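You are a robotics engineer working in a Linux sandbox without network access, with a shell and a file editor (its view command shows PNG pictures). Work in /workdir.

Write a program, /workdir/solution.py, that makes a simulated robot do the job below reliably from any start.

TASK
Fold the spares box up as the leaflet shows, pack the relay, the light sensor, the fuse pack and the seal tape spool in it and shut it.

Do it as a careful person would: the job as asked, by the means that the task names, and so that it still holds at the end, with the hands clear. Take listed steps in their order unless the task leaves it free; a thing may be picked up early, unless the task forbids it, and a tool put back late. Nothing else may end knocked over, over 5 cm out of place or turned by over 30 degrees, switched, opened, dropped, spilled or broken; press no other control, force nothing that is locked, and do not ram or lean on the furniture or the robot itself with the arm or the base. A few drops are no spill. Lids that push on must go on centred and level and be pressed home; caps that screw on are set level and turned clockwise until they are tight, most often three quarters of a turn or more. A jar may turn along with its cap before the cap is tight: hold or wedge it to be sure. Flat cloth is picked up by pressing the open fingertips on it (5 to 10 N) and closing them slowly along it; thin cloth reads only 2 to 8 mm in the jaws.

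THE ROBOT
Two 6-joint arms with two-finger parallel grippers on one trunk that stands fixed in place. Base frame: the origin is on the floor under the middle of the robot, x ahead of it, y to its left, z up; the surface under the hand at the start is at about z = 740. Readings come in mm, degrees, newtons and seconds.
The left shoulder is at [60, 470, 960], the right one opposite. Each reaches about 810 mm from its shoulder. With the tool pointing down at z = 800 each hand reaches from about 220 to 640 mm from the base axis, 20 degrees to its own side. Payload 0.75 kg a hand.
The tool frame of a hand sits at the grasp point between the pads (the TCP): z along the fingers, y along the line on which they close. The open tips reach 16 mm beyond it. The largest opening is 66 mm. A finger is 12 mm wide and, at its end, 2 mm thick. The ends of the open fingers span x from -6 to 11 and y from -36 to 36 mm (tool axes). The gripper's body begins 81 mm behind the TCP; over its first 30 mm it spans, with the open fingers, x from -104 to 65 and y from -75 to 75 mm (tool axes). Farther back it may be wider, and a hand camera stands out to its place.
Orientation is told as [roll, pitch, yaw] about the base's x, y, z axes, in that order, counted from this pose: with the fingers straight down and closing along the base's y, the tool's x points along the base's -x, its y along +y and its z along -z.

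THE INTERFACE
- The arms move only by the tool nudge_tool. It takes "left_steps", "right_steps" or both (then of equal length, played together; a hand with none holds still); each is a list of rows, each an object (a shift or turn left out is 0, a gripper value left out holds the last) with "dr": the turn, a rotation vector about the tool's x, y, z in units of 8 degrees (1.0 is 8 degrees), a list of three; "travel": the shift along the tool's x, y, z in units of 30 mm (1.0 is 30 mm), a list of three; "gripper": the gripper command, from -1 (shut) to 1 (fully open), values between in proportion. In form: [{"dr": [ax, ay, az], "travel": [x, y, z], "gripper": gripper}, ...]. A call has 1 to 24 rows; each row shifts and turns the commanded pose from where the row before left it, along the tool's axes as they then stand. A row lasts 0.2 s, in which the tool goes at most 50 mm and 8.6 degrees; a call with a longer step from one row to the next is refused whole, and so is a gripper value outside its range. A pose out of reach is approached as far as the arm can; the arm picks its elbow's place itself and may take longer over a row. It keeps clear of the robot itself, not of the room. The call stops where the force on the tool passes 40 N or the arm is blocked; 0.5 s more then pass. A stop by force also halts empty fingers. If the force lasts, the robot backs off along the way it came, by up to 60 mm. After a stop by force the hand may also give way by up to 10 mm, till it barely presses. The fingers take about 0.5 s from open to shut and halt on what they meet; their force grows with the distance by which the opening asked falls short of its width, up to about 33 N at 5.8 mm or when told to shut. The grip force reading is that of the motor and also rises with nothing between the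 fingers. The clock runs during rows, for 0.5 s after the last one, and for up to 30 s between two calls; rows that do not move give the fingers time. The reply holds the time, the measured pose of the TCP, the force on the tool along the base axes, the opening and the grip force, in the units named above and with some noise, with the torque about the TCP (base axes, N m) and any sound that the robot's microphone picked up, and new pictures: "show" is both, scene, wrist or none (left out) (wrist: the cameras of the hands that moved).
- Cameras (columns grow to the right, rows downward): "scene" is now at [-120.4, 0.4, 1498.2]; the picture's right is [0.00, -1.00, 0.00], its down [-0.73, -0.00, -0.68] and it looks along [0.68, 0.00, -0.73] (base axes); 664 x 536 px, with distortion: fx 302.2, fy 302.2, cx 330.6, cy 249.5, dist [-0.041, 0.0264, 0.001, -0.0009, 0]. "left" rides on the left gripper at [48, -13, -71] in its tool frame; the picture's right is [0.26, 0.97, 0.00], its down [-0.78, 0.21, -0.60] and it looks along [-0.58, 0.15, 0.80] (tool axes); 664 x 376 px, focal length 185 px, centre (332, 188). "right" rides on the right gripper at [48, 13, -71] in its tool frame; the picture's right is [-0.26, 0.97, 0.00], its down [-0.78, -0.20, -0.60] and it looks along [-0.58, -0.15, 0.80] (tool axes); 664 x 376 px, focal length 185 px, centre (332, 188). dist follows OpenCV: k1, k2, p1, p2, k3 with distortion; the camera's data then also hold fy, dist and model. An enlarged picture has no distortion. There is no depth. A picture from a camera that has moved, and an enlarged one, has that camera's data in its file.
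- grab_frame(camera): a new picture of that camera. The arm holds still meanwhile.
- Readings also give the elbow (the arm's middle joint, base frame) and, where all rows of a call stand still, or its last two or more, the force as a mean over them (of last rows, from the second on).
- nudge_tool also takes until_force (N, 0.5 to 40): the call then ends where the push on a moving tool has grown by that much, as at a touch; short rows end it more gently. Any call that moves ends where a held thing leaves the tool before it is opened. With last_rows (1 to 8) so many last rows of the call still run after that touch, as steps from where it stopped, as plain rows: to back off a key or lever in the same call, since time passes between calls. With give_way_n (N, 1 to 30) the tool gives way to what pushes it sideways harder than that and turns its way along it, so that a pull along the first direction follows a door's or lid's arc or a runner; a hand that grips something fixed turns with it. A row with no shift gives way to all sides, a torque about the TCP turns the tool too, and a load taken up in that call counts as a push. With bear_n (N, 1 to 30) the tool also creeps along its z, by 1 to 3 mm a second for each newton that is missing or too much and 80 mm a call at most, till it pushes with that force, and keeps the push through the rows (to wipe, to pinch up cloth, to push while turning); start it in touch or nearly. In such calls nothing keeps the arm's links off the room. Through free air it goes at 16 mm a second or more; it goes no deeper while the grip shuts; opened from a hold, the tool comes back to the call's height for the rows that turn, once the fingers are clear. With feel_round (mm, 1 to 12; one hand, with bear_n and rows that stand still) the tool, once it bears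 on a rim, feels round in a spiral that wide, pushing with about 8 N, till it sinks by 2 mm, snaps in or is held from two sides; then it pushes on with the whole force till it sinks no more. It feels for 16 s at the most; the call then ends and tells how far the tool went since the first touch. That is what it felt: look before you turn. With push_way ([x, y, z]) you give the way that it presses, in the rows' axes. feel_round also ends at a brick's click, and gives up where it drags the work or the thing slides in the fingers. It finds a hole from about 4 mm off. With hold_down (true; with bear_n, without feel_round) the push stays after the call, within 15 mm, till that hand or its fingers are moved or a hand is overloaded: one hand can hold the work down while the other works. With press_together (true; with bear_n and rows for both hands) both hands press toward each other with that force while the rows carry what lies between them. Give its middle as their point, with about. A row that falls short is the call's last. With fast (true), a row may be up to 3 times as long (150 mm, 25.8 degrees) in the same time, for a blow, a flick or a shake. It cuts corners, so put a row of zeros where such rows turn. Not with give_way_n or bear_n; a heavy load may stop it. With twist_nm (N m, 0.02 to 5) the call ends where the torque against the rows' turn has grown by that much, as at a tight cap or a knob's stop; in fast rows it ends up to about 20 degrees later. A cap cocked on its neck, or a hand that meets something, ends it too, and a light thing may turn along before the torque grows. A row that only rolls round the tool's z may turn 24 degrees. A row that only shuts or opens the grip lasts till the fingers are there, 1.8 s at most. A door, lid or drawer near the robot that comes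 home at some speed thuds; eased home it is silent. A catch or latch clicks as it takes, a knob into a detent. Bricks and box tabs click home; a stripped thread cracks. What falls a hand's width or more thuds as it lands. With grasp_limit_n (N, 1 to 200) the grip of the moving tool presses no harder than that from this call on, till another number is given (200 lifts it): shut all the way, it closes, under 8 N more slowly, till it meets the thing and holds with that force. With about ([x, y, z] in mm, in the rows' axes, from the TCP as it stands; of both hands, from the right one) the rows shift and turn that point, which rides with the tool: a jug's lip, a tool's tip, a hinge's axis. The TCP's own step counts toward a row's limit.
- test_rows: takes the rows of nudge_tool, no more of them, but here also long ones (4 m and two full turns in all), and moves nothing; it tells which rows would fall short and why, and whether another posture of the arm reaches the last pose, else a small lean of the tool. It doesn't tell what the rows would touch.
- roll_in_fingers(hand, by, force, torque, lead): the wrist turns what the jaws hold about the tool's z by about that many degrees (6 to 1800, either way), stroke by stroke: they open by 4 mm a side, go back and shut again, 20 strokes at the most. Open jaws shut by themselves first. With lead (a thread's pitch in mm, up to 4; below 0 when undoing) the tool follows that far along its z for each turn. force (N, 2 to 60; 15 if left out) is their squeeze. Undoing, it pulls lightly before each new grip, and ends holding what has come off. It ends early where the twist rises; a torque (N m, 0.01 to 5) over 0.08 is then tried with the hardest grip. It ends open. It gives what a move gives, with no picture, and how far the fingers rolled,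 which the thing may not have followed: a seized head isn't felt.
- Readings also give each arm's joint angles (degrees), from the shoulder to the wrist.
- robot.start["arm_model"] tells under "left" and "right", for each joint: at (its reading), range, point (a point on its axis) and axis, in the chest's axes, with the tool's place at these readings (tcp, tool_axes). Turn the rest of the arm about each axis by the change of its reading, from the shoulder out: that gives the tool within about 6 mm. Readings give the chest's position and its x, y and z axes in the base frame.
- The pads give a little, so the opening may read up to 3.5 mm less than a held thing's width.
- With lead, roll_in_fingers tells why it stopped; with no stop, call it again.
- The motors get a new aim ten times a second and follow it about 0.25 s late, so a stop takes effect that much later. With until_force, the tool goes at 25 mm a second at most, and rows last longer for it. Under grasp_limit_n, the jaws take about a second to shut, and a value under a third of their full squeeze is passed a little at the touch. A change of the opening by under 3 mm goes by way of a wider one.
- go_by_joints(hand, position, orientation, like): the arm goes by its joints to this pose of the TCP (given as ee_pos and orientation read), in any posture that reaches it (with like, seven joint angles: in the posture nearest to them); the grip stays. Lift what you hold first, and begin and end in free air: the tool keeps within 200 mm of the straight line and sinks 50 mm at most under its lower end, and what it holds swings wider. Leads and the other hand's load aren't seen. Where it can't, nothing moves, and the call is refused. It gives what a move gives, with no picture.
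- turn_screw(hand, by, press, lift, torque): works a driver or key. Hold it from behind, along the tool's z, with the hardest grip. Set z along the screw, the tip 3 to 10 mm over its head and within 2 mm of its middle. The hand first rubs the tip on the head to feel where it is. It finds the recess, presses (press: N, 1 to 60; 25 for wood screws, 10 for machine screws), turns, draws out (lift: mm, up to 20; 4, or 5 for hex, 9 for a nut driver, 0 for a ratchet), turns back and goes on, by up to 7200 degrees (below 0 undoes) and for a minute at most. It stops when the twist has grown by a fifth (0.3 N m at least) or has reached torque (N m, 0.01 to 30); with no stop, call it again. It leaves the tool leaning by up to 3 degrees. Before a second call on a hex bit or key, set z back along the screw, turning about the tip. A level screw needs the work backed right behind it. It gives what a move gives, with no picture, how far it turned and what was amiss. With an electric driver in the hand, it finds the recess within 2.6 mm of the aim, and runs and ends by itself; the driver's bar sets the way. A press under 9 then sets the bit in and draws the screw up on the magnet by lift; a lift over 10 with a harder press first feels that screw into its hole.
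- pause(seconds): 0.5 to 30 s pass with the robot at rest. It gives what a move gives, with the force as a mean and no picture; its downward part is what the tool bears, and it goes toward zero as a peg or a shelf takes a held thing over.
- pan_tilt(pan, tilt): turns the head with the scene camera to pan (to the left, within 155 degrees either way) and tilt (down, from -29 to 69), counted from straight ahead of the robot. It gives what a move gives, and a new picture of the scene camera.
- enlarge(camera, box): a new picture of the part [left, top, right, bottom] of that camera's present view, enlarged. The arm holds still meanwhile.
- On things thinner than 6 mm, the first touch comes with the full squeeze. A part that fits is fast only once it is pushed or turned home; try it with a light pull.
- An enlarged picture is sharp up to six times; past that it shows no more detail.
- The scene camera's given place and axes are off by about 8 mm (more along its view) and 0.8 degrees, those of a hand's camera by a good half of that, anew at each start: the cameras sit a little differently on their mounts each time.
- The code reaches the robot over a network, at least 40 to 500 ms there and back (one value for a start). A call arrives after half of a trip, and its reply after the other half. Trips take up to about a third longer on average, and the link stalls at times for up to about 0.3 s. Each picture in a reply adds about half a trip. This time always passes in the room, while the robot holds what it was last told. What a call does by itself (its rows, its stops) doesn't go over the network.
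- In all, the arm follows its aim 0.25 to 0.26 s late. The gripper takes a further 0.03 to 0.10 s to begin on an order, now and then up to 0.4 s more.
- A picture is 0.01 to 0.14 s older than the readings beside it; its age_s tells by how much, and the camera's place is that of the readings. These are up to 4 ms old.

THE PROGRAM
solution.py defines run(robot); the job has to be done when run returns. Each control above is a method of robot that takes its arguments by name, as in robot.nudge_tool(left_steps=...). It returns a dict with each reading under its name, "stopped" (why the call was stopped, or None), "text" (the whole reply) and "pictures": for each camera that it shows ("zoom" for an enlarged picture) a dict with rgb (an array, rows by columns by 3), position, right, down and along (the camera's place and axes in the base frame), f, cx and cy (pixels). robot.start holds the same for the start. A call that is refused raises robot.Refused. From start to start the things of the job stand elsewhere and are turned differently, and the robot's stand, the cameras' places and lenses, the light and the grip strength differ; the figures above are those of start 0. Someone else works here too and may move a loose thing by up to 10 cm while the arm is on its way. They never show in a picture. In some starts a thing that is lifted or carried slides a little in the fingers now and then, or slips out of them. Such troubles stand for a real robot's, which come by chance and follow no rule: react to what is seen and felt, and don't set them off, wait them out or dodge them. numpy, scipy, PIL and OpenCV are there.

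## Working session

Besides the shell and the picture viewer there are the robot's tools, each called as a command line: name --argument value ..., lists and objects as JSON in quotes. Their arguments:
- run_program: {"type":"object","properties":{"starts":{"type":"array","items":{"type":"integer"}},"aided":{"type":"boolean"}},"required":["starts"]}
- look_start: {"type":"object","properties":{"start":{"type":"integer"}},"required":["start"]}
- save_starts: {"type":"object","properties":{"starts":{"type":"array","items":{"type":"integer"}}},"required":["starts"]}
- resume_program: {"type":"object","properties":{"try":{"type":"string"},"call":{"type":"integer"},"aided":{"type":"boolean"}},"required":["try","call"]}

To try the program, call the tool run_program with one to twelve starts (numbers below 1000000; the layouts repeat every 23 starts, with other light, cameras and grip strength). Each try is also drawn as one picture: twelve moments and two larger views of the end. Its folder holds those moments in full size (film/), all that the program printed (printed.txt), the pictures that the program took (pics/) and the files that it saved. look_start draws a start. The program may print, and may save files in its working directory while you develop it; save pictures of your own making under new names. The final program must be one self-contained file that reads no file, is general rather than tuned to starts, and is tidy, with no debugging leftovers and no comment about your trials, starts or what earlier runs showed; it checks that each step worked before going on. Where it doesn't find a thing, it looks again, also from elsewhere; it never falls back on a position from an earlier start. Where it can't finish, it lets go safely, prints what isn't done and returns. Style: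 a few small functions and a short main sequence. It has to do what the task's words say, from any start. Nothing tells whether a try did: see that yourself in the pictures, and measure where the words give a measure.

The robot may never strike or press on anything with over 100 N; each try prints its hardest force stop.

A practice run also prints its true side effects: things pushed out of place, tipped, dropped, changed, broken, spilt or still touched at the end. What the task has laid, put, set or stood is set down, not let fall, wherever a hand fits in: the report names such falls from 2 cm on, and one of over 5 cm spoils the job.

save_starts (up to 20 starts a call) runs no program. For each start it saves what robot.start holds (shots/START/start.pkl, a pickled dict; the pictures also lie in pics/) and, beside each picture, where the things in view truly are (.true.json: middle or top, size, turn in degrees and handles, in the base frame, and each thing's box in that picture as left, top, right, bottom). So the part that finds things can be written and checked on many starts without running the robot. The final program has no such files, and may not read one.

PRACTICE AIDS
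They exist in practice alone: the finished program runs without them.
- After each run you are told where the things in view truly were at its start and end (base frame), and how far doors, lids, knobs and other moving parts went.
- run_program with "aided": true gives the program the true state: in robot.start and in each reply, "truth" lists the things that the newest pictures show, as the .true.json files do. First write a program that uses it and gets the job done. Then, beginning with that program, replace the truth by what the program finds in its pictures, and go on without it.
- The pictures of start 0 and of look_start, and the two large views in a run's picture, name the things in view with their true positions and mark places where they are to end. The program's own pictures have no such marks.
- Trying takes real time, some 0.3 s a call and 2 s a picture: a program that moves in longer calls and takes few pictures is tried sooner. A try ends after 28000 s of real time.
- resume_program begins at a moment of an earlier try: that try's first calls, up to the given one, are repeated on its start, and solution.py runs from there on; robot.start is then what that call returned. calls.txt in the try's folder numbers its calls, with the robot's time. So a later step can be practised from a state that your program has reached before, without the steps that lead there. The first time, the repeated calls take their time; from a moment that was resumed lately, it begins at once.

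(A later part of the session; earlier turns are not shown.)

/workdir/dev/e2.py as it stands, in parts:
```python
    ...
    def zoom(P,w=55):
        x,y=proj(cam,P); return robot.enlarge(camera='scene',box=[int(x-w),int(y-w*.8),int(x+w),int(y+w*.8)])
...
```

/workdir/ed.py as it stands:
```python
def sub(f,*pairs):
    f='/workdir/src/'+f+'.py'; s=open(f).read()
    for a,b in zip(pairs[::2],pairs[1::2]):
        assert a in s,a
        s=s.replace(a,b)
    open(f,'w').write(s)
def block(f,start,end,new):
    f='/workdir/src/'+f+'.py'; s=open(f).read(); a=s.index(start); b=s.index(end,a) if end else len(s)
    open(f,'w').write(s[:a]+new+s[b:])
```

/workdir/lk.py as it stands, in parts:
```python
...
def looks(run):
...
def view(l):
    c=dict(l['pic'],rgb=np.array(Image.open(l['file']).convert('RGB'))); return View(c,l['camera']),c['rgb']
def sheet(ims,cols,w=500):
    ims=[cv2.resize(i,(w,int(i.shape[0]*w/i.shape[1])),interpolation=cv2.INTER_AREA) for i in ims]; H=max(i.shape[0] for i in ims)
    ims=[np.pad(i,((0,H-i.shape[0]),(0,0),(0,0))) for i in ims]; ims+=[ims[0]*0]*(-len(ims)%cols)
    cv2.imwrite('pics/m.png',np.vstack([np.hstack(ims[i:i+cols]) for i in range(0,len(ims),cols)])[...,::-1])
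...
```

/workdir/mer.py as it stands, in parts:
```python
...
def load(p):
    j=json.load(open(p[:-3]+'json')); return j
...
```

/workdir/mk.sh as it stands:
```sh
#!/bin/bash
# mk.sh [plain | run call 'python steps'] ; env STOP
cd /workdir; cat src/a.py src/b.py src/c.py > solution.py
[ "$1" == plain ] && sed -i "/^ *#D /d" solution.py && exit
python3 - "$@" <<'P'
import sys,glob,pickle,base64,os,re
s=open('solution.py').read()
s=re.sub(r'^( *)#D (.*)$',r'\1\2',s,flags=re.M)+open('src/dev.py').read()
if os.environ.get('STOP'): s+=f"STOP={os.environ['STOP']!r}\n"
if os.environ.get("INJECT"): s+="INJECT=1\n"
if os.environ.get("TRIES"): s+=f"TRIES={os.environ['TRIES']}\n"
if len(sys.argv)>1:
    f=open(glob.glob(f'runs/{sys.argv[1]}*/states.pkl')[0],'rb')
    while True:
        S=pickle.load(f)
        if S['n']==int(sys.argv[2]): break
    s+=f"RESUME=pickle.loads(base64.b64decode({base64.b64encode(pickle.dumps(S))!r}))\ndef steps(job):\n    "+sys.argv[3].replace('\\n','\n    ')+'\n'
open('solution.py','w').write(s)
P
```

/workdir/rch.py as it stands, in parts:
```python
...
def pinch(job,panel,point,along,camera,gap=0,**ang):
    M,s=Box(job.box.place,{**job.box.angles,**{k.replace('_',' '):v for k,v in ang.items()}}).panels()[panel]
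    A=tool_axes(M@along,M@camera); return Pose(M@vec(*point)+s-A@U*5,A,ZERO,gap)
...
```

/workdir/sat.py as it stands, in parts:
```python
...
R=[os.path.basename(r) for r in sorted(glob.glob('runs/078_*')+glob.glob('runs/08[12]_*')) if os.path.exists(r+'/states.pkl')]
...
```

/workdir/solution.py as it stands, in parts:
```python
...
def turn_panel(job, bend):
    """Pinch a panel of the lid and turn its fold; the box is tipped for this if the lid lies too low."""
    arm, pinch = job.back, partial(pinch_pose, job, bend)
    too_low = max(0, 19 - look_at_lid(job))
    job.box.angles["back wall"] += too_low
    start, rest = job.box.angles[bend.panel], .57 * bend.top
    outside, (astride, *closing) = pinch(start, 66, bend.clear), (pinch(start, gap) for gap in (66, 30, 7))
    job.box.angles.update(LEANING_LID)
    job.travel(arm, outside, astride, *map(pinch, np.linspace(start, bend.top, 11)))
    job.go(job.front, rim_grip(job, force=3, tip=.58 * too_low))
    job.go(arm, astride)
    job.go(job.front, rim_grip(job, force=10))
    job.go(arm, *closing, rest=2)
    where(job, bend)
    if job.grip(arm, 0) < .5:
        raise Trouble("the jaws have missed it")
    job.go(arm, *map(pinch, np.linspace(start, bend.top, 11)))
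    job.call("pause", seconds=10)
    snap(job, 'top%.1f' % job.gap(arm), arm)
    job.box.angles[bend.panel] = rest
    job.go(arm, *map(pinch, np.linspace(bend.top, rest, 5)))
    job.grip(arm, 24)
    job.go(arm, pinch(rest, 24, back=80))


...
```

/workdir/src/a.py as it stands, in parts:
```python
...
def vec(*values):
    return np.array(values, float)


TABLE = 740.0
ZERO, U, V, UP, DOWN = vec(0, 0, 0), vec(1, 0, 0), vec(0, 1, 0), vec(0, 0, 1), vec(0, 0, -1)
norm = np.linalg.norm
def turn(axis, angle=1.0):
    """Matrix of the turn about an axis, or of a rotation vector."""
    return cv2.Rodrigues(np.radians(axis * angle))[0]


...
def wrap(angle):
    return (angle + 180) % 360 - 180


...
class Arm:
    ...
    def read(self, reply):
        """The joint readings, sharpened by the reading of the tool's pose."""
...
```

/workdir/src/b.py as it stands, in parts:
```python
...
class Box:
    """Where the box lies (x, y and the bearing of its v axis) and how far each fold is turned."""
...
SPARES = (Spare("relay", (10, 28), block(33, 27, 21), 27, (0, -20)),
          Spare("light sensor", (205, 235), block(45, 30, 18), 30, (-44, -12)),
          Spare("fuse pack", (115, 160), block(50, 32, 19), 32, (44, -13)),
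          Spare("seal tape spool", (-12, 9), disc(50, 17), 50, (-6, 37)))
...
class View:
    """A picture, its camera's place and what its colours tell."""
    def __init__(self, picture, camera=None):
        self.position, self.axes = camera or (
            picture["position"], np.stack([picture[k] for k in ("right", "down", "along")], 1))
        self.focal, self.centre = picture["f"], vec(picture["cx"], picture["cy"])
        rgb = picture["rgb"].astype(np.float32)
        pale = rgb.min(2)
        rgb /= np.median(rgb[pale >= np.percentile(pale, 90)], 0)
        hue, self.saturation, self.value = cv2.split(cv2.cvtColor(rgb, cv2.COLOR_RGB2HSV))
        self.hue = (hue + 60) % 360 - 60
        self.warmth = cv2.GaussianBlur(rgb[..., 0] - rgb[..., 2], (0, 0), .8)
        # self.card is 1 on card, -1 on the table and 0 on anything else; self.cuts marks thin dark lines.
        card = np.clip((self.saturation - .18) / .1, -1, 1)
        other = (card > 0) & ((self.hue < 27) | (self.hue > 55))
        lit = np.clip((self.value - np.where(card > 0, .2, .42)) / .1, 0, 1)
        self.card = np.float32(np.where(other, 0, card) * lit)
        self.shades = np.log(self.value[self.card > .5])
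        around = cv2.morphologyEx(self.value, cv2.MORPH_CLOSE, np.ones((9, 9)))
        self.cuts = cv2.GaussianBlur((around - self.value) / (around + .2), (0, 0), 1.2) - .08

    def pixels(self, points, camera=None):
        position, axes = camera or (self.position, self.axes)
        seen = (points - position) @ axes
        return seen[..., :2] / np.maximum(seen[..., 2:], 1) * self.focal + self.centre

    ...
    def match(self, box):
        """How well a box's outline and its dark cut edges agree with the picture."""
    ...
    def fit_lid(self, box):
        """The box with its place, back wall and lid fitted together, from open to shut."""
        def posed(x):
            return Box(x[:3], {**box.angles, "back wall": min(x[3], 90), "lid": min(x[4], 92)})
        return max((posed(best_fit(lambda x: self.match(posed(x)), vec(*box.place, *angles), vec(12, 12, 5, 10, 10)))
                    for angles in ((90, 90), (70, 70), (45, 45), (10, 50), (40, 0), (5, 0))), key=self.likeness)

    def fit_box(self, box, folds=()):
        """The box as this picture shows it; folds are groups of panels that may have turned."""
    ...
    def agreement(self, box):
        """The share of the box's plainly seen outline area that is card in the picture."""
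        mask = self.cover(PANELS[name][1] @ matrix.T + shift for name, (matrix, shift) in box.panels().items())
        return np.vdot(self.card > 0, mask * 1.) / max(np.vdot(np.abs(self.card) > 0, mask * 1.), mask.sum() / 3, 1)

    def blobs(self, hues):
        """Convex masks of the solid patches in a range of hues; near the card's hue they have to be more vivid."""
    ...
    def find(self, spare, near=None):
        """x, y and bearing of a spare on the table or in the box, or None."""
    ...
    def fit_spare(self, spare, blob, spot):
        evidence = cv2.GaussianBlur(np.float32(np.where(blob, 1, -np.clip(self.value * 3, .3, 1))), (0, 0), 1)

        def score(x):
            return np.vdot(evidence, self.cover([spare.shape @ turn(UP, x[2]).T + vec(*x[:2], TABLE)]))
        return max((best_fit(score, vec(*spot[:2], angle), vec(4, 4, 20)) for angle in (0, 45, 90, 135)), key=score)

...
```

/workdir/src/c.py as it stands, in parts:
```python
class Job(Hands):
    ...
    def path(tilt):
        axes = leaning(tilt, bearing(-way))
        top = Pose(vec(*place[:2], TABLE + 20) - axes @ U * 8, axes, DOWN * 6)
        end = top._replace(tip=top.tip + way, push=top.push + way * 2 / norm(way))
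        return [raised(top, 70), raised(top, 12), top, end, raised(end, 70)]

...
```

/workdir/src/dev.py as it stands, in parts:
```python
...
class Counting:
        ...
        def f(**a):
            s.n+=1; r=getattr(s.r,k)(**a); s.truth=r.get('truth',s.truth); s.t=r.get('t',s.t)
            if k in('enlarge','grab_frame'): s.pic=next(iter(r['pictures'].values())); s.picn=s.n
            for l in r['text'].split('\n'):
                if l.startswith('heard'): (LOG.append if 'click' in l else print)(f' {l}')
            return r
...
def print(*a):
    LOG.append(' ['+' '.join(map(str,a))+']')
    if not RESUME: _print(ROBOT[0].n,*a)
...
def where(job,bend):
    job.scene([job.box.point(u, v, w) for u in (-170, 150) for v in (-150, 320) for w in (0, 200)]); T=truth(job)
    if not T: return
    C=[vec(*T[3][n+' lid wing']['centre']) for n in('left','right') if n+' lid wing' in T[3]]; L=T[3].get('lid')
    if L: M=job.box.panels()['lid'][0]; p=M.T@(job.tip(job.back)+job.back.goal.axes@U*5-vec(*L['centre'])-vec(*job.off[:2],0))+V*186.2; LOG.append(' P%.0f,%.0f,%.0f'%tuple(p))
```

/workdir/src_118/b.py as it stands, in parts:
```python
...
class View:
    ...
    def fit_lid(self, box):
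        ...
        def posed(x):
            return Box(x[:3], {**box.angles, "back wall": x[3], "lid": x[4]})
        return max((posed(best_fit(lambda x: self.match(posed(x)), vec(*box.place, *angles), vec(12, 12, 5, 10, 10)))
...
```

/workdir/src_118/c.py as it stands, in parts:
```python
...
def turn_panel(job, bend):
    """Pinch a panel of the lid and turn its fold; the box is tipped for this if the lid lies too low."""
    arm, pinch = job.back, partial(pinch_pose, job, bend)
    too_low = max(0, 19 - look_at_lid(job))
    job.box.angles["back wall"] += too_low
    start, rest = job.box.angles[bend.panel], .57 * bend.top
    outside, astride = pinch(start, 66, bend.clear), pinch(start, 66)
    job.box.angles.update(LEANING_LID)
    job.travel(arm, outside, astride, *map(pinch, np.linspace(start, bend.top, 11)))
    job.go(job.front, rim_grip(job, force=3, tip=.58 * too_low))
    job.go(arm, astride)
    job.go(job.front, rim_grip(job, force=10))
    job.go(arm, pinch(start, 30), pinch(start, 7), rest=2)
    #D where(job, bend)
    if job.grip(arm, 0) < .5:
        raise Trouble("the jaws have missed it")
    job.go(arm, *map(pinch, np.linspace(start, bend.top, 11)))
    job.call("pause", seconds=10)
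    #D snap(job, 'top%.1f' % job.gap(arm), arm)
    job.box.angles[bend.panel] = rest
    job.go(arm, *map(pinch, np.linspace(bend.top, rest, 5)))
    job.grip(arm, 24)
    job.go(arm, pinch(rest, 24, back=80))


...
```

```bash
cd /workdir && python3 - <<'P'
from ed import *
sub('b','''{**box.angles, "back wall": x[3], "lid": x[4]})''','''{**box.angles, "back wall": min(x[3], 90), "lid": min(x[4], 92)})''')
P
cat > /tmp/sh.py <<'P'
import sys; sys.path.insert(0,'/workdir')
from lk import *
from multiprocessing import Pool
def one(l):
    v,rgb=view(l); b=Box(*l['before']); b.angles['flap']=77; b.angles.update(dict.fromkeys(('near side','far side','near back ear','far back ear'),90.))
    c=v.fit_box(v.fit_lid(b),[['flap']]); T=l['truth']; A=c.angles
    s=v.fit_box(Box(c.place,{**A,'back wall':90,'lid':90,'flap':90}))
    return f"{l['file'].split('/')[1]} {l['n']} true{[round(T[1].get(k,-1)) for k in('back wall','lid','flap')]} fit{[round(A[k]) for k in('back wall','lid','flap')]} {c.place-T[0]-l['off']} ag{v.agreement(c):.2f} shut/best {v.match(s)/v.match(c):.3f} {s.place-T[0]-l['off']}"
L=[l for d in sorted(glob.glob('runs/120_*')+glob.glob('runs/118_*')) for l in looks(d[5:]+'/') if l['folds']==('flap',) and l['truth'] and l['after'][1]['lid']>20]
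with Pool(2) as p: print('\n'.join(p.map(one,L)))
P
python3 /tmp/sh.py
```

```text
118_start1009 596 true[87, 91, 88] fit[88, 92, 135] [-1.1  0.4  0.4] ag1.00 shut/best 0.992 [-1.2 -0.4  0.1]
118_start1009 605 true[88, 93, 86] fit[90, 89, 68] [-1.6 -0.8  0.4] ag1.00 shut/best 0.997 [-1.6 -0.3  0.3]
118_start18 592 true[88, 91, 88] fit[89, 89, 73] [-1.3 -0.4  0.3] ag1.00 shut/best 0.995 [-1.4 -0.1  0.5]
118_start18 601 true[88, 93, 86] fit[88, 90, 71] [-0.8 -0.1  0.2] ag1.00 shut/best 0.994 [-0.7  0.5  0.5]
118_start2021 626 true[88, 92, 88] fit[90, 88, 67] [-0.9 -1.2  0.5] ag1.00 shut/best 0.996 [-1.2 -0.7  0.2]
118_start2021 635 true[88, 93, 87] fit[90, 89, 66] [-1.7 -0.9  0.3] ag1.00 shut/best 0.997 [-1.6 -1.1  0.2]
118_start3 622 true[50, 43, 80] fit[50, 43, 77] [-0.5 -0.6  0.1] ag0.98 shut/best 0.608 [-0.6 -0.4 -0.1]
118_start3 661 true[50, 44, 80] fit[49, 45, 78] [ 0.  -0.2 -0.4] ag0.98 shut/best 0.639 [-0.   0.1 -0.5]
118_start3 700 true[49, 44, 80] fit[50, 44, 77] [-0.9 -0.1 -0.2] ag0.98 shut/best 0.650 [-0.9  0.4 -0. ]
118_start3 730 true[50, 45, 80] fit[49, 46, 77] [-0.8  0.4 -0.2] ag0.98 shut/best 0.640 [-0.9  0.7 -0.2]
118_start3 769 true[50, 45, 80] fit[50, 45, 77] [-0.  -0.5 -0.7] ag0.98 shut/best 0.651 [ 0.1 -0.2 -0.8]
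120_start13 576 true[49, 40, 80] fit[48, 41, 79] [-0.3 -0.4 -0. ] ag0.98 shut/best 0.622 [-0.4 -0.7  0.1]
120_start13 607 true[88, 92, 87] fit[88, 90, 72] [ 0.2 -0.3  0.3] ag1.00 shut/best 0.993 [ 0.  -1.   0.2]
120_start13 616 true[87, 92, 87] fit[88, 89, 77] [ 0.2 -0.2  0.3] ag1.00 shut/best 0.993 [ 0.  -0.9  0.2]
120_start18 584 true[88, 92, 88] fit[89, 89, 72] [-1.6 -0.1  0.2] ag1.00 shut/best 0.996 [-1.6  0.4  0.5]
120_start18 593 true[88, 93, 87] fit[89, 90, 74] [-1.2  0.5 -0.1] ag1.00 shut/best 0.994 [-1.1  1.1  0.2]
120_start2021 648 true[49, 40, 80] fit[49, 40, 78] [-1.6  0.1  0.1] ag0.98 shut/best 0.628 [-1.6 -0.4  0.4]
120_start2021 679 true[87, 92, 88] fit[90, 89, 66] [-1.2 -1.4  0.7] ag1.00 shut/best 0.994 [-1.1 -1.   0.5]
120_start2021 711 true[87, 92, 88] fit[90, 92, 66] [-1.2 -1.6 -0.2] ag1.00 shut/best 0.997 [-1.2 -1.6 -0.2]
120_start2021 751 true[87, 92, 88] fit[90, 89, 69] [-0.8 -1.4  0.5] ag1.00 shut/best 0.995 [-0.8 -1.4  0.5]
120_start2021 791 true[87, 92, 88] fit[88, 92, 135] [-1.5  0.   0.4] ag1.00 shut/best 0.992 [-1.6 -0.4  0.3]
120_start22 633 true[87, 91, 88] fit[88, 92, 132] [0.5 0.3 0.2] ag1.00 shut/best 0.992 [ 0.4 -0.6 -0.2]
120_start22 642 true[88, 92, 87] fit[88, 92, 133] [1.1 0.3 0.2] ag1.00 shut/best 0.992 [ 1.1 -0.1  0.1]
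120_start26 575 true[87, 92, 88] fit[88, 92, 127] [-0.9 -0.3 -0.6] ag1.00 shut/best 0.991 [-1.   0.1 -0.5]
120_start26 584 true[88, 93, 86] fit[90, 88, 73] [-1.3  0.1 -0.7] ag1.00 shut/best 1.000 [-1.3  0.1 -0.7]
120_start3 584 true[88, 91, 88] fit[88, 90, 72] [-0.7 -0.2 -0.4] ag1.00 shut/best 0.993 [-0.7  0.3 -0.4]
120_start3 593 true[88, 92, 87] fit[88, 90, 80] [-1.  -0.3 -0.5] ag1.00 shut/best 0.993 [-1.   0.2 -0.4]
120_start6 592 true[88, 91, 88] fit[90, 88, 69] [ 0.2 -0.4 -0.1] ag1.00 shut/best 0.997 [ 0.1 -0.3 -0.4]
120_start6 601 true[88, 93, 86] fit[90, 90, 69] [ 0.5  0.6 -0.2] ag1.00 shut/best 0.999 [ 0.5  0.6 -0.2]
120_start9 595 true[88, 91, 88] fit[88, 90, 77] [-0.8  0.5 -0. ] ag1.00 shut/best 0.993 [-1.  -0.6 -0.3]
120_start9 604 true[88, 93, 86] fit[88, 90, 80] [-1.4  0.6  0.2] ag1.00 shut/best 0.992 [-1.5 -0.2 -0. ]
```

```bash
cd /workdir && cat > /tmp/rl.py <<'P'
import sys; sys.path.insert(0,'/workdir')
from lk import *
ims=[]; sp=SPARES[0]
for r in '9','22','18','13','2021','3':
    F=sorted([p for p in glob.glob(f'runs/120_start{r}/pics/*.png') if 'left' in p or 'right' in p],key=lambda f:int(f.split('/')[-1].split('_')[0]))
    p=[f for f in F if int(f.split('/')[-1].split('_')[0])>150][0]
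    j=json.load(open(p[:-3]+'json')); c={k:np.array(v) if isinstance(v,list) else v for k,v in j.items()}; rgb=c['rgb']=np.array(Image.open(p).convert('RGB'))
    v=View(c); x=v.find(sp); P=sp.shape@turn(UP,x[2]).T+vec(*x[:2],TABLE); px=v.pixels(P); m=np.int32(px.mean(0)); K=6
    im=cv2.resize(rgb[m[1]-35:m[1]+35,m[0]-35:m[0]+35],None,fx=K,fy=K,interpolation=cv2.INTER_CUBIC); q=np.int32((px-m+35.5)*K)
    for a in range(8):
        for b in (1,2,4): cv2.line(im,tuple(map(int,q[a])),tuple(map(int,q[a^b])),(0,90,255),1)
    for b in v.blobs(sp.hues): cv2.drawContours(im,cv2.findContours(cv2.resize(b[m[1]-35:m[1]+35,m[0]-35:m[0]+35],None,fx=K,fy=K,interpolation=0),0,1)[0],-1,(0,255,0),1)
    ims.append(im); print(p,x)
sheet(ims,3,420)
P
python3 /tmp/rl.py; for r in 9 22 18 13 2021 3; do grep -m1 'packing relay' runs/120_start$r/log.txt; done
```

```text
runs/120_start9/pics/328_left.png [362.4 314.5 114.8]
runs/120_start22/pics/339_left.png [613.6 224.7 104.9]
runs/120_start18/pics/330_left.png [356.2 254.5   6. ]
runs/120_start13/pics/332_left.png [393.9 352.7  62.1]
runs/120_start2021/pics/399_left.png [613.1 229.1 126.2]
runs/120_start3/pics/338_left.png [418.3 316.7 185.7]
280 packing relay: take[ 37. -291.2]g26 d6j-6
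294 packing relay: take[-188.5 -210.1]g26 d7j-4
281 packing relay: take[ 62.6 307. ]g26 d12j-23
285 packing relay: take[ 22.8 -298.8]g26 moved5 d7j-6
348 packing relay: take[-180.5 -198.2]g26 d5j-7
290 packing relay: take[-11.1 337.1]g26 d2j-9
```

View /workdir/pics/m.png

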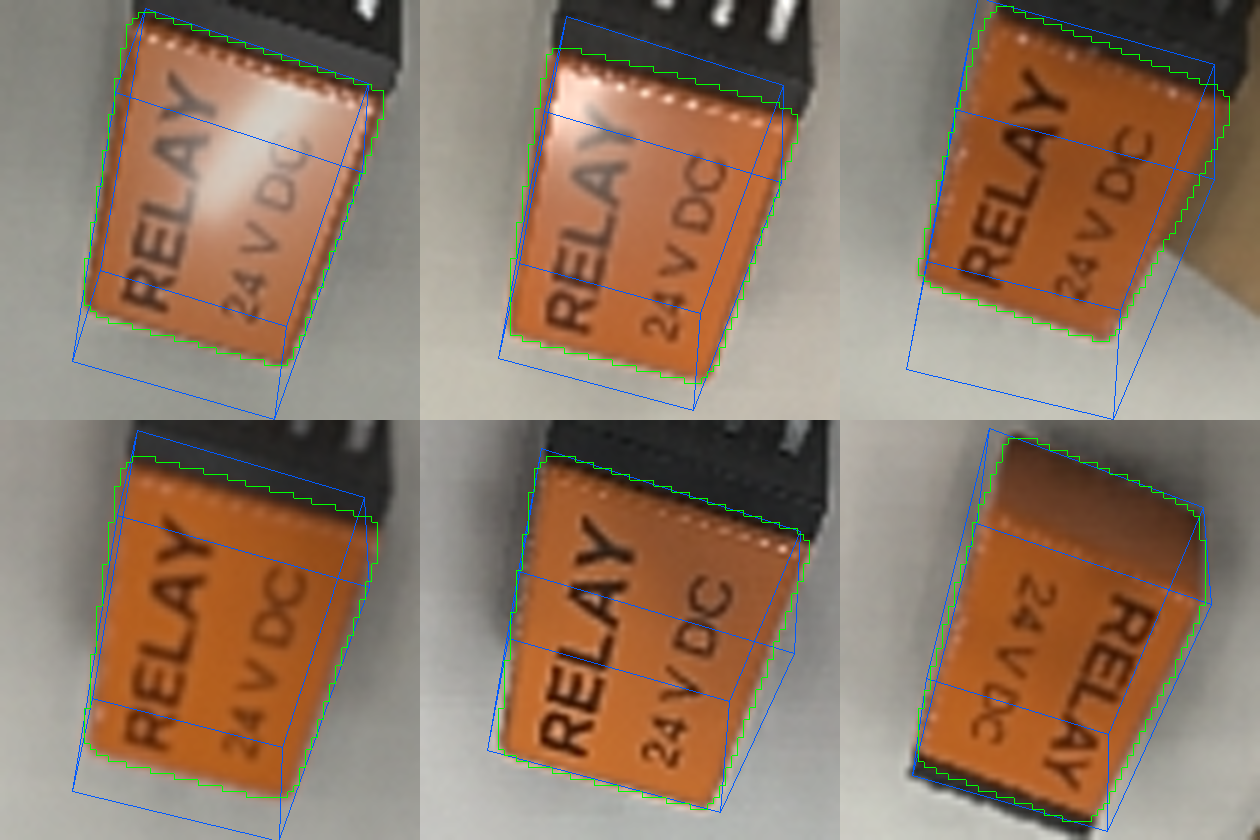

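```bash
cd /workdir && cp -r src src_120 && python3 - <<'P'
from ed import *
sub('b','''        evidence = cv2.GaussianBlur(np.float32(np.where(blob, 1, -np.clip(self.value * 3, .3, 1))), (0, 0), 1)
''','''        """The place at which a spare covers most of its patch, and least of the card and the table."""
        evidence = cv2.GaussianBlur(np.float32(np.where(blob, 1, -np.maximum(abs(self.card), .2))), (0, 0), 1)
''')
P
python3 /tmp/rl.py; cat > /tmp/cmp.py <<'P'
import sys; sys.path.insert(0,'/workdir')
from lk import *
from multiprocessing import Pool
old={}; exec(open('src_120/a.py').read()+open('src_120/b.py').read(),old)
num=lambda f:int(f.split('/')[-1].split('_')[0])
def one(p):
    j=json.load(open(p[:-3]+'json')); c={k:np.array(v) if isinstance(v,list) else v for k,v in j.items()}; c['rgb']=np.array(Image.open(p).convert('RGB'))
    a,b=old['View'](c),View(c); R=[]
    for sp in SPARES:
        x=a.find(sp)
        if x is None or ('zoom' not in p and norm(x[:2]-c['position'][:2])>130): continue
        y=b.find(sp); R.append((p,sp.name,norm(x[:2]-y[:2]),0 if sp.width==50 else abs(wrap(2*(x[2]-y[2])))/2))
    return R
F=[p for p in glob.glob('runs/120_*/pics/*.png') if num(p)>150 and ('left' in p or 'right' in p)]
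G=[p for p in glob.glob('runs/120_*/pics/*zoom.png') if any(f.split('/')[1]==p.split('/')[1] and num(p)-num(f) in(-4,-3,13,14) for f in F)]
for S in F,G:
    with Pool(2) as P: R=sum(P.map(one,S),[])
    for sp in SPARES:
        A=np.array([r[2:] for r in R if r[1]==sp.name]); print(len(S),sp.name,len(A),'shift',np.percentile(A[:,0],[50,90,100]),'turn',np.percentile(A[:,1],[50,90,100]))
    print([(r[0][9:],r[1],round(r[2]),round(r[3])) for r in R if r[3]>8 or r[2]>8])
P
time python3 /tmp/cmp.py
```

```text
runs/120_start9/pics/328_left.png [359.7 320.2 114.3]
runs/120_start22/pics/339_left.png [612.5 228.3 106.2]
runs/120_start18/pics/330_left.png [364.8 256.4   5.1]
runs/120_start13/pics/332_left.png [396.1 357.1  62.5]
runs/120_start2021/pics/399_left.png [613.1 228.4 126.8]
runs/120_start3/pics/338_left.png [418.9 317.  185.5]
36 relay 11 shift [3.8 6.3 8.8] turn [0.4 1.  1.3]
36 light sensor 14 shift [0.4 0.8 1. ] turn [0.3 1.  1.5]
36 fuse pack 11 shift [0.9 5.  6. ] turn [0.3 0.7 0.8]
36 seal tape spool 9 shift [0.2 0.6 0.6] turn [0. 0. 0.]
[('start18/pics/330_left.png', 'relay', 9, 1)]
35 relay 32 shift [0.6 1.5 3. ] turn [ 2.5 11.7 86.9]
35 light sensor 33 shift [ 0.6  2.9 15. ] turn [ 0.6 11.1 88. ]
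35 fuse pack 34 shift [ 0.4  1.5 20.8] turn [0.8 6.  7.1]
35 seal tape spool 32 shift [0.2 0.7 1.6] turn [0. 0. 0.]
[('start18/pics/359_zoom.png', 'relay', 1, 12), ('start18/pics/394_zoom.png', 'relay', 3, 87), ('start18/pics/394_zoom.png', 'fuse pack', 21, 4), ('start22/pics/619_zoom.png', 'relay', 1, 22), ('start22/pics/639_zoom.png', 'light sensor', 3, 15), ('start2021/pics/444_zoom.png', 'relay', 2, 56), ('start2021/pics/444_zoom.png', 'light sensor', 2, 12), ('start2021/pics/395_zoom.png', 'relay', 2, 10), ('start6/pics/410_zoom.png', 'light sensor', 15, 88), ('start26/pics/358_zoom.png', 'light sensor', 2, 13)]
real	0m13.896s
user	0m24.598s
sys	0m0.422s
```

View /workdir/pics/m.png

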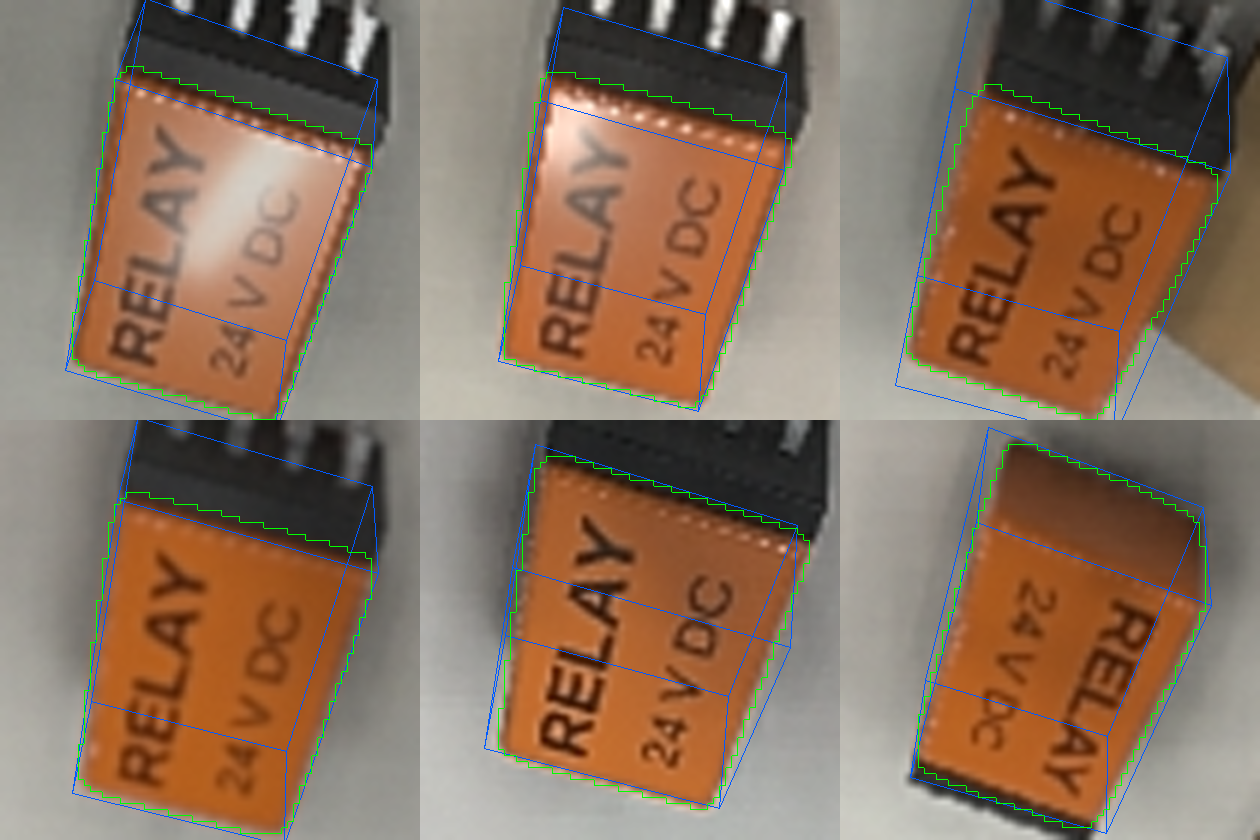

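```bash
cd /workdir && python3 - <<'P'
from ed import *
sub('b','''        """The place at which a spare covers most of its patch, and least of the card and the table."""
        evidence = cv2.GaussianBlur(np.float32(np.where(blob, 1, -np.maximum(abs(self.card), .2))), (0, 0), 1)
''','''        """The place at which a spare covers its patch best; what is black may be a part of it."""
        black = (self.value < .4) & (self.saturation < .2)
        evidence = np.select([blob > 0, black], [1, -.2], -np.clip(self.value * 3, .3, 1))
        evidence = cv2.GaussianBlur(np.float32(evidence), (0, 0), 1)
''')
P
python3 /tmp/rl.py; sed -i 's/r\[3\]>8 or r\[2\]>8/r[3]>8 or r[2]>3/' /tmp/cmp.py; python3 /tmp/cmp.py
```

```text
runs/120_start9/pics/328_left.png [359.7 320.4 114.1]
runs/120_start22/pics/339_left.png [612.5 228.3 106.1]
runs/120_start18/pics/330_left.png [363.1 255.4   5.5]
runs/120_start13/pics/332_left.png [396.1 357.1  62.4]
runs/120_start2021/pics/399_left.png [612.8 228.9 127.4]
runs/120_start3/pics/338_left.png [418.3 316.7 185.8]
36 relay 11 shift [3.8 6.4 7. ] turn [0.2 1.2 1.2]
36 light sensor 14 shift [0.2 0.5 0.6] turn [0.1 1.3 1.4]
36 fuse pack 11 shift [0.3 0.4 0.5] turn [0.2 1.1 1.3]
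36 seal tape spool 9 shift [0.1 0.3 0.5] turn [0. 0. 0.]
[('start18/pics/330_left.png', 'relay', 7, 1), ('start13/pics/332_left.png', 'relay', 5, 0), ('start22/pics/339_left.png', 'relay', 4, 1), ('start6/pics/346_left.png', 'relay', 4, 0), ('start9/pics/328_left.png', 'relay', 6, 1), ('start26/pics/328_left.png', 'relay', 6, 0)]
35 relay 32 shift [0.3 1.2 3.6] turn [ 0.8  5.1 82.6]
35 light sensor 33 shift [ 0.2  2.5 14.8] turn [ 0.2  1.7 83.9]
35 fuse pack 34 shift [ 0.2  1.3 14.8] turn [ 0.2  5.  72.9]
35 seal tape spool 32 shift [0.2 0.6 1.2] turn [0. 0. 0.]
[('start18/pics/394_zoom.png', 'relay', 4, 83), ('start18/pics/394_zoom.png', 'fuse pack', 15, 73), ('start6/pics/410_zoom.png', 'light sensor', 15, 84)]
```

```bash
cd /workdir && python3 - <<'P'
from ed import *
sub('c','''    outside, (astride, *closing) = pinch(start, 66, bend.clear), (pinch(start, gap) for gap in (66, 30, 7))
''','''    outside, astride = pinch(start, 66, bend.clear), pinch(start, 66)
    closing = pinch(start, 30), pinch(start, 7)
''')
P
./mk.sh plain; awk 'length>118{print FILENAME": "FNR}' solution.py; grep -n '#D\|truth\|pickle\|open(' solution.py; python3 - <<'P'
import ast,re,collections
s=open('/workdir/solution.py').read(); t=ast.parse(s); W=collections.Counter(re.findall(r'\w+',s))
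names=[n.name for n in ast.walk(t) if isinstance(n,(ast.FunctionDef,ast.ClassDef))]+[n.id for n in ast.walk(t) if isinstance(n,ast.Name) and isinstance(n.ctx,ast.Store)]+[a.name for n in ast.walk(t) if isinstance(n,ast.ImportFrom) for a in n.names]
print('unused',[n for n in set(names) if W[n]<2])
for f in ast.walk(t):
    if isinstance(f,ast.FunctionDef):
        used={n.id for n in ast.walk(f) if isinstance(n,ast.Name) and isinstance(n.ctx,ast.Load)}
        u=[a for a in [x.arg for x in f.args.args]+[n.id for n in ast.walk(f) if isinstance(n,ast.Name) and isinstance(n.ctx,ast.Store)] if a not in used and a not in('_','self')]
        if u: print(f.name,u)
print(len(s.split('\n')))
P
for e in "" SIDE=400 FLIP=1; do env $e SL=45,38 python3 mock.py "[0,3,18]" | tail -4; done; cp solution.py sol_plain_4.py; cp -r src src_121; rm -rf runs/10[3-9]_*/pics runs/11[0-7]_*/pics; df -h . | tail -1
```

```text
unused ['run']
act ['calibrated']
act ['laid', 'laid']
1645
0 424  {}
3 467 ligh25,0r0 {}
18 421 [9, 6] {'far wing/handle': 34}
hash 6803819.227
0 400 ligh10,0r4 {}
3 400 [8, 6] ligh25,-8r4 {'far wing/handle': 34}
18 400  {'far wing/handle': 34, 'lid/cab': 15, 'lid/handle': 32}
hash 6746935.267
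0 424 fuse25,0r2 {'far wing/handle': 34}
3 467 ligh25,0r0 {}
18 421 [6, 8] seal20,8r10 {}
hash 6819320.634
/dev/vda        252G  2.9G   79G   4% /
```

run_program --starts '[2990,2991,2992,2993,2994,2995,2997,2998,3000,3001,3002,3008]'

```text
start 2990: the program ran to its end; ended at 1095 s after 611 calls; force stops 0; side effects: none; picture: runs/121_start2990/film.png
truly, at the start (base frame, mm): spares box middle [466.0, -14.0, 741.0], turned 164.0 degrees; relay middle [506.0, 218.0, 750.0], turned 64.0 degrees; spares box inside top [465.0, -15.0, 743.0], turned 164.0 degrees; light sensor middle [516.0, 350.0, 749.0], turned -75.0 degrees; fuse pack middle [489.0, -383.0, 749.0], turned 138.0 degrees; seal tape spool middle [345.0, -340.0, 748.0], turned 47.0 degrees; spares box right front ear middle [386.0, 110.0, 741.0], turned to -0.0 degrees (shut 90.0, open 0.0); spares box lid middle [415.0, -193.0, 741.0], turned to -0.0 degrees (shut 90.0, open 0.0); spares box right lid wing middle [318.0, -169.0, 741.0], turned to 0.0 degrees (shut 90.0, open 0.0); spares box lid flap middle [392.0, -276.0, 741.0], turned to 0.0 degrees (shut 90.0, open 0.0); spares box right side middle [359.0, 16.0, 741.0], turned to 0.0 degrees (shut 90.0, open 0.0); spares box back wall middle [440.0, -106.0, 741.0], turned to -0.0 degrees (shut 90.0, open 0.0); spares box right back ear middle [333.0, -75.0, 741.0], turned to 0.0 degrees (shut 90.0, open 0.0); spares box left lid wing middle [511.0, -223.0, 741.0], turned to 0.0 degrees (shut 90.0, open 0.0); spares box wall top middle [499.0, 105.0, 741.0], turned to -0.0 degrees (shut 90.0, open 0.0); spares box front wall middle [492.0, 79.0, 741.0], turned to -0.0 degrees (shut 90.0, open 0.0)
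truly, at the end (base frame, mm): spares box middle [422.0, 9.0, 741.0], turned 178.0 degrees; spares box inside top [422.0, 7.0, 743.0], turned 178.0 degrees; light sensor middle [470.0, 23.0, 752.0], turned -92.0 degrees; fuse pack middle [383.0, 20.0, 752.0], turned 87.0 degrees; spares box wall top middle [425.0, 78.0, 789.0], turned to 90.8 degrees (shut 90.0, open 0.0); spares box front wall middle [425.0, 81.0, 766.0], turned to 89.4 degrees (shut 90.0, open 0.0); spares box lid flap middle [424.0, 69.0, 770.0], turned to 87.2 degrees (shut 90.0, open 0.0); spares box inner wall middle [424.0, 74.0, 766.0], turned to 88.3 degrees (shut 90.0, open 0.0); spares box right back ear middle [361.0, -57.0, 766.0], turned to 90.6 degrees (shut 90.0, open 0.0); spares box back wall middle [420.0, -64.0, 766.0], turned to 87.4 degrees (shut 90.0, open 0.0); spares box lid middle [422.0, 2.0, 790.0], turned to 92.4 degrees (shut 90.0, open 0.0); spares box right lid wing middle [341.0, 8.0, 772.0], turned to 92.9 degrees (shut 90.0, open 0.0); spares box right side middle [336.0, 12.0, 766.0], turned to 89.7 degrees (shut 90.0, open 0.0); spares box left back ear middle [480.0, -61.0, 765.0], turned to 90.7 degrees (shut 90.0, open 0.0)
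truly, parts that move: spares box right front ear turns from 90 (shut) to 0 (open) degrees: -0 at the start, -74.9 to 166.6 on the way, 89.6 at the end; spares box lid turns from 90 (shut) to 0 (open) degrees: -0 at the start, -5.1 to 92.6 on the way, 92.4 at the end; spares box right lid wing turns from 90 (shut) to 0 (open) degrees: 0 at the start, 0 to 157.9 on the way, 92.9 at the end; spares box lid flap turns from 90 (shut) to 0 (open) degrees: 0 at the start, -28.3 to 135.3 on the way, 87.2 at the end; spares box right side turns from 90 (shut) to 0 (open) degrees: 0 at the start, 0 to 160.3 on the way, 89.7 at the end; spares box back wall turns from 90 (shut) to 0 (open) degrees: -0 at the start, -0.9 to 90.6 on the way, 87.4 at the end; spares box right back ear turns from 90 (shut) to 0 (open) degrees: 0 at the start, -76.7 to 164.1 on the way, 90.6 at the end; spares box left lid wing turns from 90 (shut) to 0 (open) degrees: 0 at the start, 0 to 156.6 on the way, 93.5 at the end
locking the front wall: not yet
The box is folded, packed and shut.

start 2991: the program ran to its end; ended at 1040 s after 590 calls; force stops 0; side effects: none; picture: runs/121_start2991/film.png
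truly, at the start (base frame, mm): spares box middle [460.0, -54.0, 741.0], turned -157.0 degrees; relay middle [669.0, 371.0, 750.0], turned 37.0 degrees; spares box inside top [460.0, -55.0, 743.0], turned -157.0 degrees; light sensor middle [434.0, 329.0, 749.0], turned -173.0 degrees; fuse pack middle [682.0, -374.0, 749.0], turned 170.0 degrees; seal tape spool middle [372.0, -359.0, 748.0], turned -41.0 degrees; spares box right side middle [358.0, -97.0, 741.0], turned to 0.0 degrees (shut 90.0, open 0.0); spares box right back ear middle [395.0, -184.0, 741.0], turned to 0.0 degrees (shut 90.0, open 0.0); spares box right front ear middle [320.0, -7.0, 741.0], turned to -0.0 degrees (shut 90.0, open 0.0); spares box inner wall middle [402.0, 85.0, 741.0], turned to 0.0 degrees (shut 90.0, open 0.0); spares box back wall middle [497.0, -142.0, 741.0], turned to -0.0 degrees (shut 90.0, open 0.0); spares box right lid wing middle [441.0, -267.0, 741.0], turned to 0.0 degrees (shut 90.0, open 0.0); spares box wall top middle [412.0, 60.0, 741.0], turned to -0.0 degrees (shut 90.0, open 0.0); spares box front wall middle [423.0, 34.0, 741.0], turned to -0.0 degrees (shut 90.0, open 0.0); spares box lid middle [532.0, -226.0, 741.0], turned to -0.0 degrees (shut 90.0, open 0.0); spares box left side middle [562.0, -11.0, 741.0], turned to 0.0 degrees (shut 90.0, open 0.0)
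truly, at the end (base frame, mm): spares box middle [427.0, 12.0, 741.0], turned -180.0 degrees; relay middle [433.0, 34.0, 753.0], turned -80.0 degrees; spares box inside top [427.0, 10.0, 743.0], turned -180.0 degrees; light sensor middle [471.0, 28.0, 752.0], turned -87.0 degrees; seal tape spool middle [436.0, -16.0, 751.0], turned -13.0 degrees; spares box wall top middle [426.0, 80.0, 790.0], turned to 90.3 degrees (shut 90.0, open 0.0); spares box right back ear middle [367.0, -56.0, 766.0], turned to 90.9 degrees (shut 90.0, open 0.0); spares box front wall middle [426.0, 84.0, 766.0], turned to 89.4 degrees (shut 90.0, open 0.0); spares box lid flap middle [426.0, 72.0, 770.0], turned to 87.3 degrees (shut 90.0, open 0.0); spares box inner wall middle [426.0, 76.0, 766.0], turned to 88.8 degrees (shut 90.0, open 0.0); spares box back wall middle [427.0, -61.0, 766.0], turned to 87.5 degrees (shut 90.0, open 0.0); spares box right lid wing middle [346.0, 8.0, 772.0], turned to 93.8 degrees (shut 90.0, open 0.0); spares box lid middle [427.0, 5.0, 790.0], turned to 92.3 degrees (shut 90.0, open 0.0); spares box right side middle [340.0, 12.0, 766.0], turned to 89.7 degrees (shut 90.0, open 0.0); spares box left back ear middle [486.0, -56.0, 765.0], turned to 91.0 degrees (shut 90.0, open 0.0)
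truly, parts that move: spares box right side turns from 90 (shut) to 0 (open) degrees: 0 at the start, 0 to 159.4 on the way, 89.7 at the end; spares box right back ear turns from 90 (shut) to 0 (open) degrees: 0 at the start, -74 to 164.4 on the way, 90.9 at the end; spares box right front ear turns from 90 (shut) to 0 (open) degrees: -0 at the start, -74.1 to 162.7 on the way, 89.6 at the end; spares box inner wall turns from 90 (shut) to 0 (open) degrees: 0 at the start, 0 to 109.1 on the way, 88.8 at the end; spares box back wall turns from 90 (shut) to 0 (open) degrees: -0 at the start, -1.3 to 90.5 on the way, 87.5 at the end; spares box right lid wing turns from 90 (shut) to 0 (open) degrees: 0 at the start, 0 to 157.5 on the way, 93.8 at the end; spares box wall top turns from 90 (shut) to 0 (open) degrees: -0 at the start, -0 to 98.2 on the way, 90.3 at the end; spares box front wall turns from 90 (shut) to 0 (open) degrees: -0 at the start, -0 to 91.1 on the way, 89.4 at the end
packing the light sensor: the jaws have missed it
packing the light sensor: not yet
The box is folded, packed and shut.

start 2992: the program ran to its end; ended at 1037 s after 581 calls; force stops 0; side effects: none; picture: runs/121_start2992/film.png
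truly, at the start (base frame, mm): spares box middle [457.0, 67.0, 741.0], turned 166.0 degrees; relay middle [401.0, 311.0, 750.0], turned -75.0 degrees; spares box inside top [457.0, 66.0, 743.0], turned 166.0 degrees; light sensor middle [487.0, 387.0, 749.0], turned 1.0 degrees; fuse pack middle [388.0, -372.0, 749.0], turned -128.0 degrees; seal tape spool middle [557.0, -294.0, 748.0], turned -43.0 degrees; spares box right lid wing middle [314.0, -92.0, 741.0], turned to 0.0 degrees (shut 90.0, open 0.0); spares box right side middle [350.0, 94.0, 741.0], turned to 0.0 degrees (shut 90.0, open 0.0); spares box lid middle [412.0, -113.0, 741.0], turned to -0.0 degrees (shut 90.0, open 0.0); spares box right front ear middle [374.0, 189.0, 741.0], turned to -0.0 degrees (shut 90.0, open 0.0); spares box right back ear middle [327.0, 2.0, 741.0], turned to 0.0 degrees (shut 90.0, open 0.0); spares box lid flap middle [391.0, -197.0, 741.0], turned to 0.0 degrees (shut 90.0, open 0.0); spares box back wall middle [434.0, -26.0, 741.0], turned to -0.0 degrees (shut 90.0, open 0.0); spares box front wall middle [480.0, 160.0, 741.0], turned to -0.0 degrees (shut 90.0, open 0.0); spares box wall top middle [487.0, 187.0, 741.0], turned to -0.0 degrees (shut 90.0, open 0.0); spares box left lid wing middle [509.0, -141.0, 741.0], turned to 0.0 degrees (shut 90.0, open 0.0)
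truly, at the end (base frame, mm): spares box middle [421.0, 8.0, 741.0], turned 180.0 degrees; spares box inside top [421.0, 6.0, 743.0], turned 180.0 degrees; light sensor middle [465.0, 24.0, 752.0], turned -93.0 degrees; spares box wall top middle [422.0, 77.0, 790.0], turned to 89.9 degrees (shut 90.0, open 0.0); spares box front wall middle [422.0, 80.0, 766.0], turned to 89.4 degrees (shut 90.0, open 0.0); spares box lid flap middle [422.0, 68.0, 770.0], turned to 87.2 degrees (shut 90.0, open 0.0); spares box inner wall middle [422.0, 73.0, 766.0], turned to 89.2 degrees (shut 90.0, open 0.0); spares box right back ear middle [361.0, -60.0, 766.0], turned to 90.4 degrees (shut 90.0, open 0.0); spares box back wall middle [421.0, -65.0, 766.0], turned to 87.4 degrees (shut 90.0, open 0.0); spares box lid middle [421.0, 1.0, 790.0], turned to 92.4 degrees (shut 90.0, open 0.0); spares box right lid wing middle [340.0, 5.0, 772.0], turned to 92.1 degrees (shut 90.0, open 0.0); spares box right side middle [335.0, 9.0, 766.0], turned to 89.8 degrees (shut 90.0, open 0.0)
truly, parts that move: spares box right lid wing turns from 90 (shut) to 0 (open) degrees: 0 at the start, 0 to 154.7 on the way, 92.1 at the end; spares box right side turns from 90 (shut) to 0 (open) degrees: 0 at the start, 0 to 160.3 on the way, 89.8 at the end; spares box lid turns from 90 (shut) to 0 (open) degrees: -0 at the start, -8.8 to 93.1 on the way, 92.4 at the end; spares box right front ear turns from 90 (shut) to 0 (open) degrees: -0 at the start, -72.1 to 164 on the way, 89.6 at the end; spares box right back ear turns from 90 (shut) to 0 (open) degrees: 0 at the start, -76.8 to 167.4 on the way, 90.4 at the end; spares box lid flap turns from 90 (shut) to 0 (open) degrees: 0 at the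 start, -29.9 to 135.1 on the way, 87.2 at the end; spares box back wall turns from 90 (shut) to 0 (open) degrees: -0 at the start, -1.2 to 90.6 on the way, 87.4 at the end; spares box front wall turns from 90 (shut) to 0 (open) degrees: -0 at the start, -0 to 91.3 on the way, 89.4 at the end
The box is folded, packed and shut.

start 2993: the program ran to its end; ended at 1058 s after 584 calls; force stops 0; side effects: none; picture: runs/121_start2993/film.png
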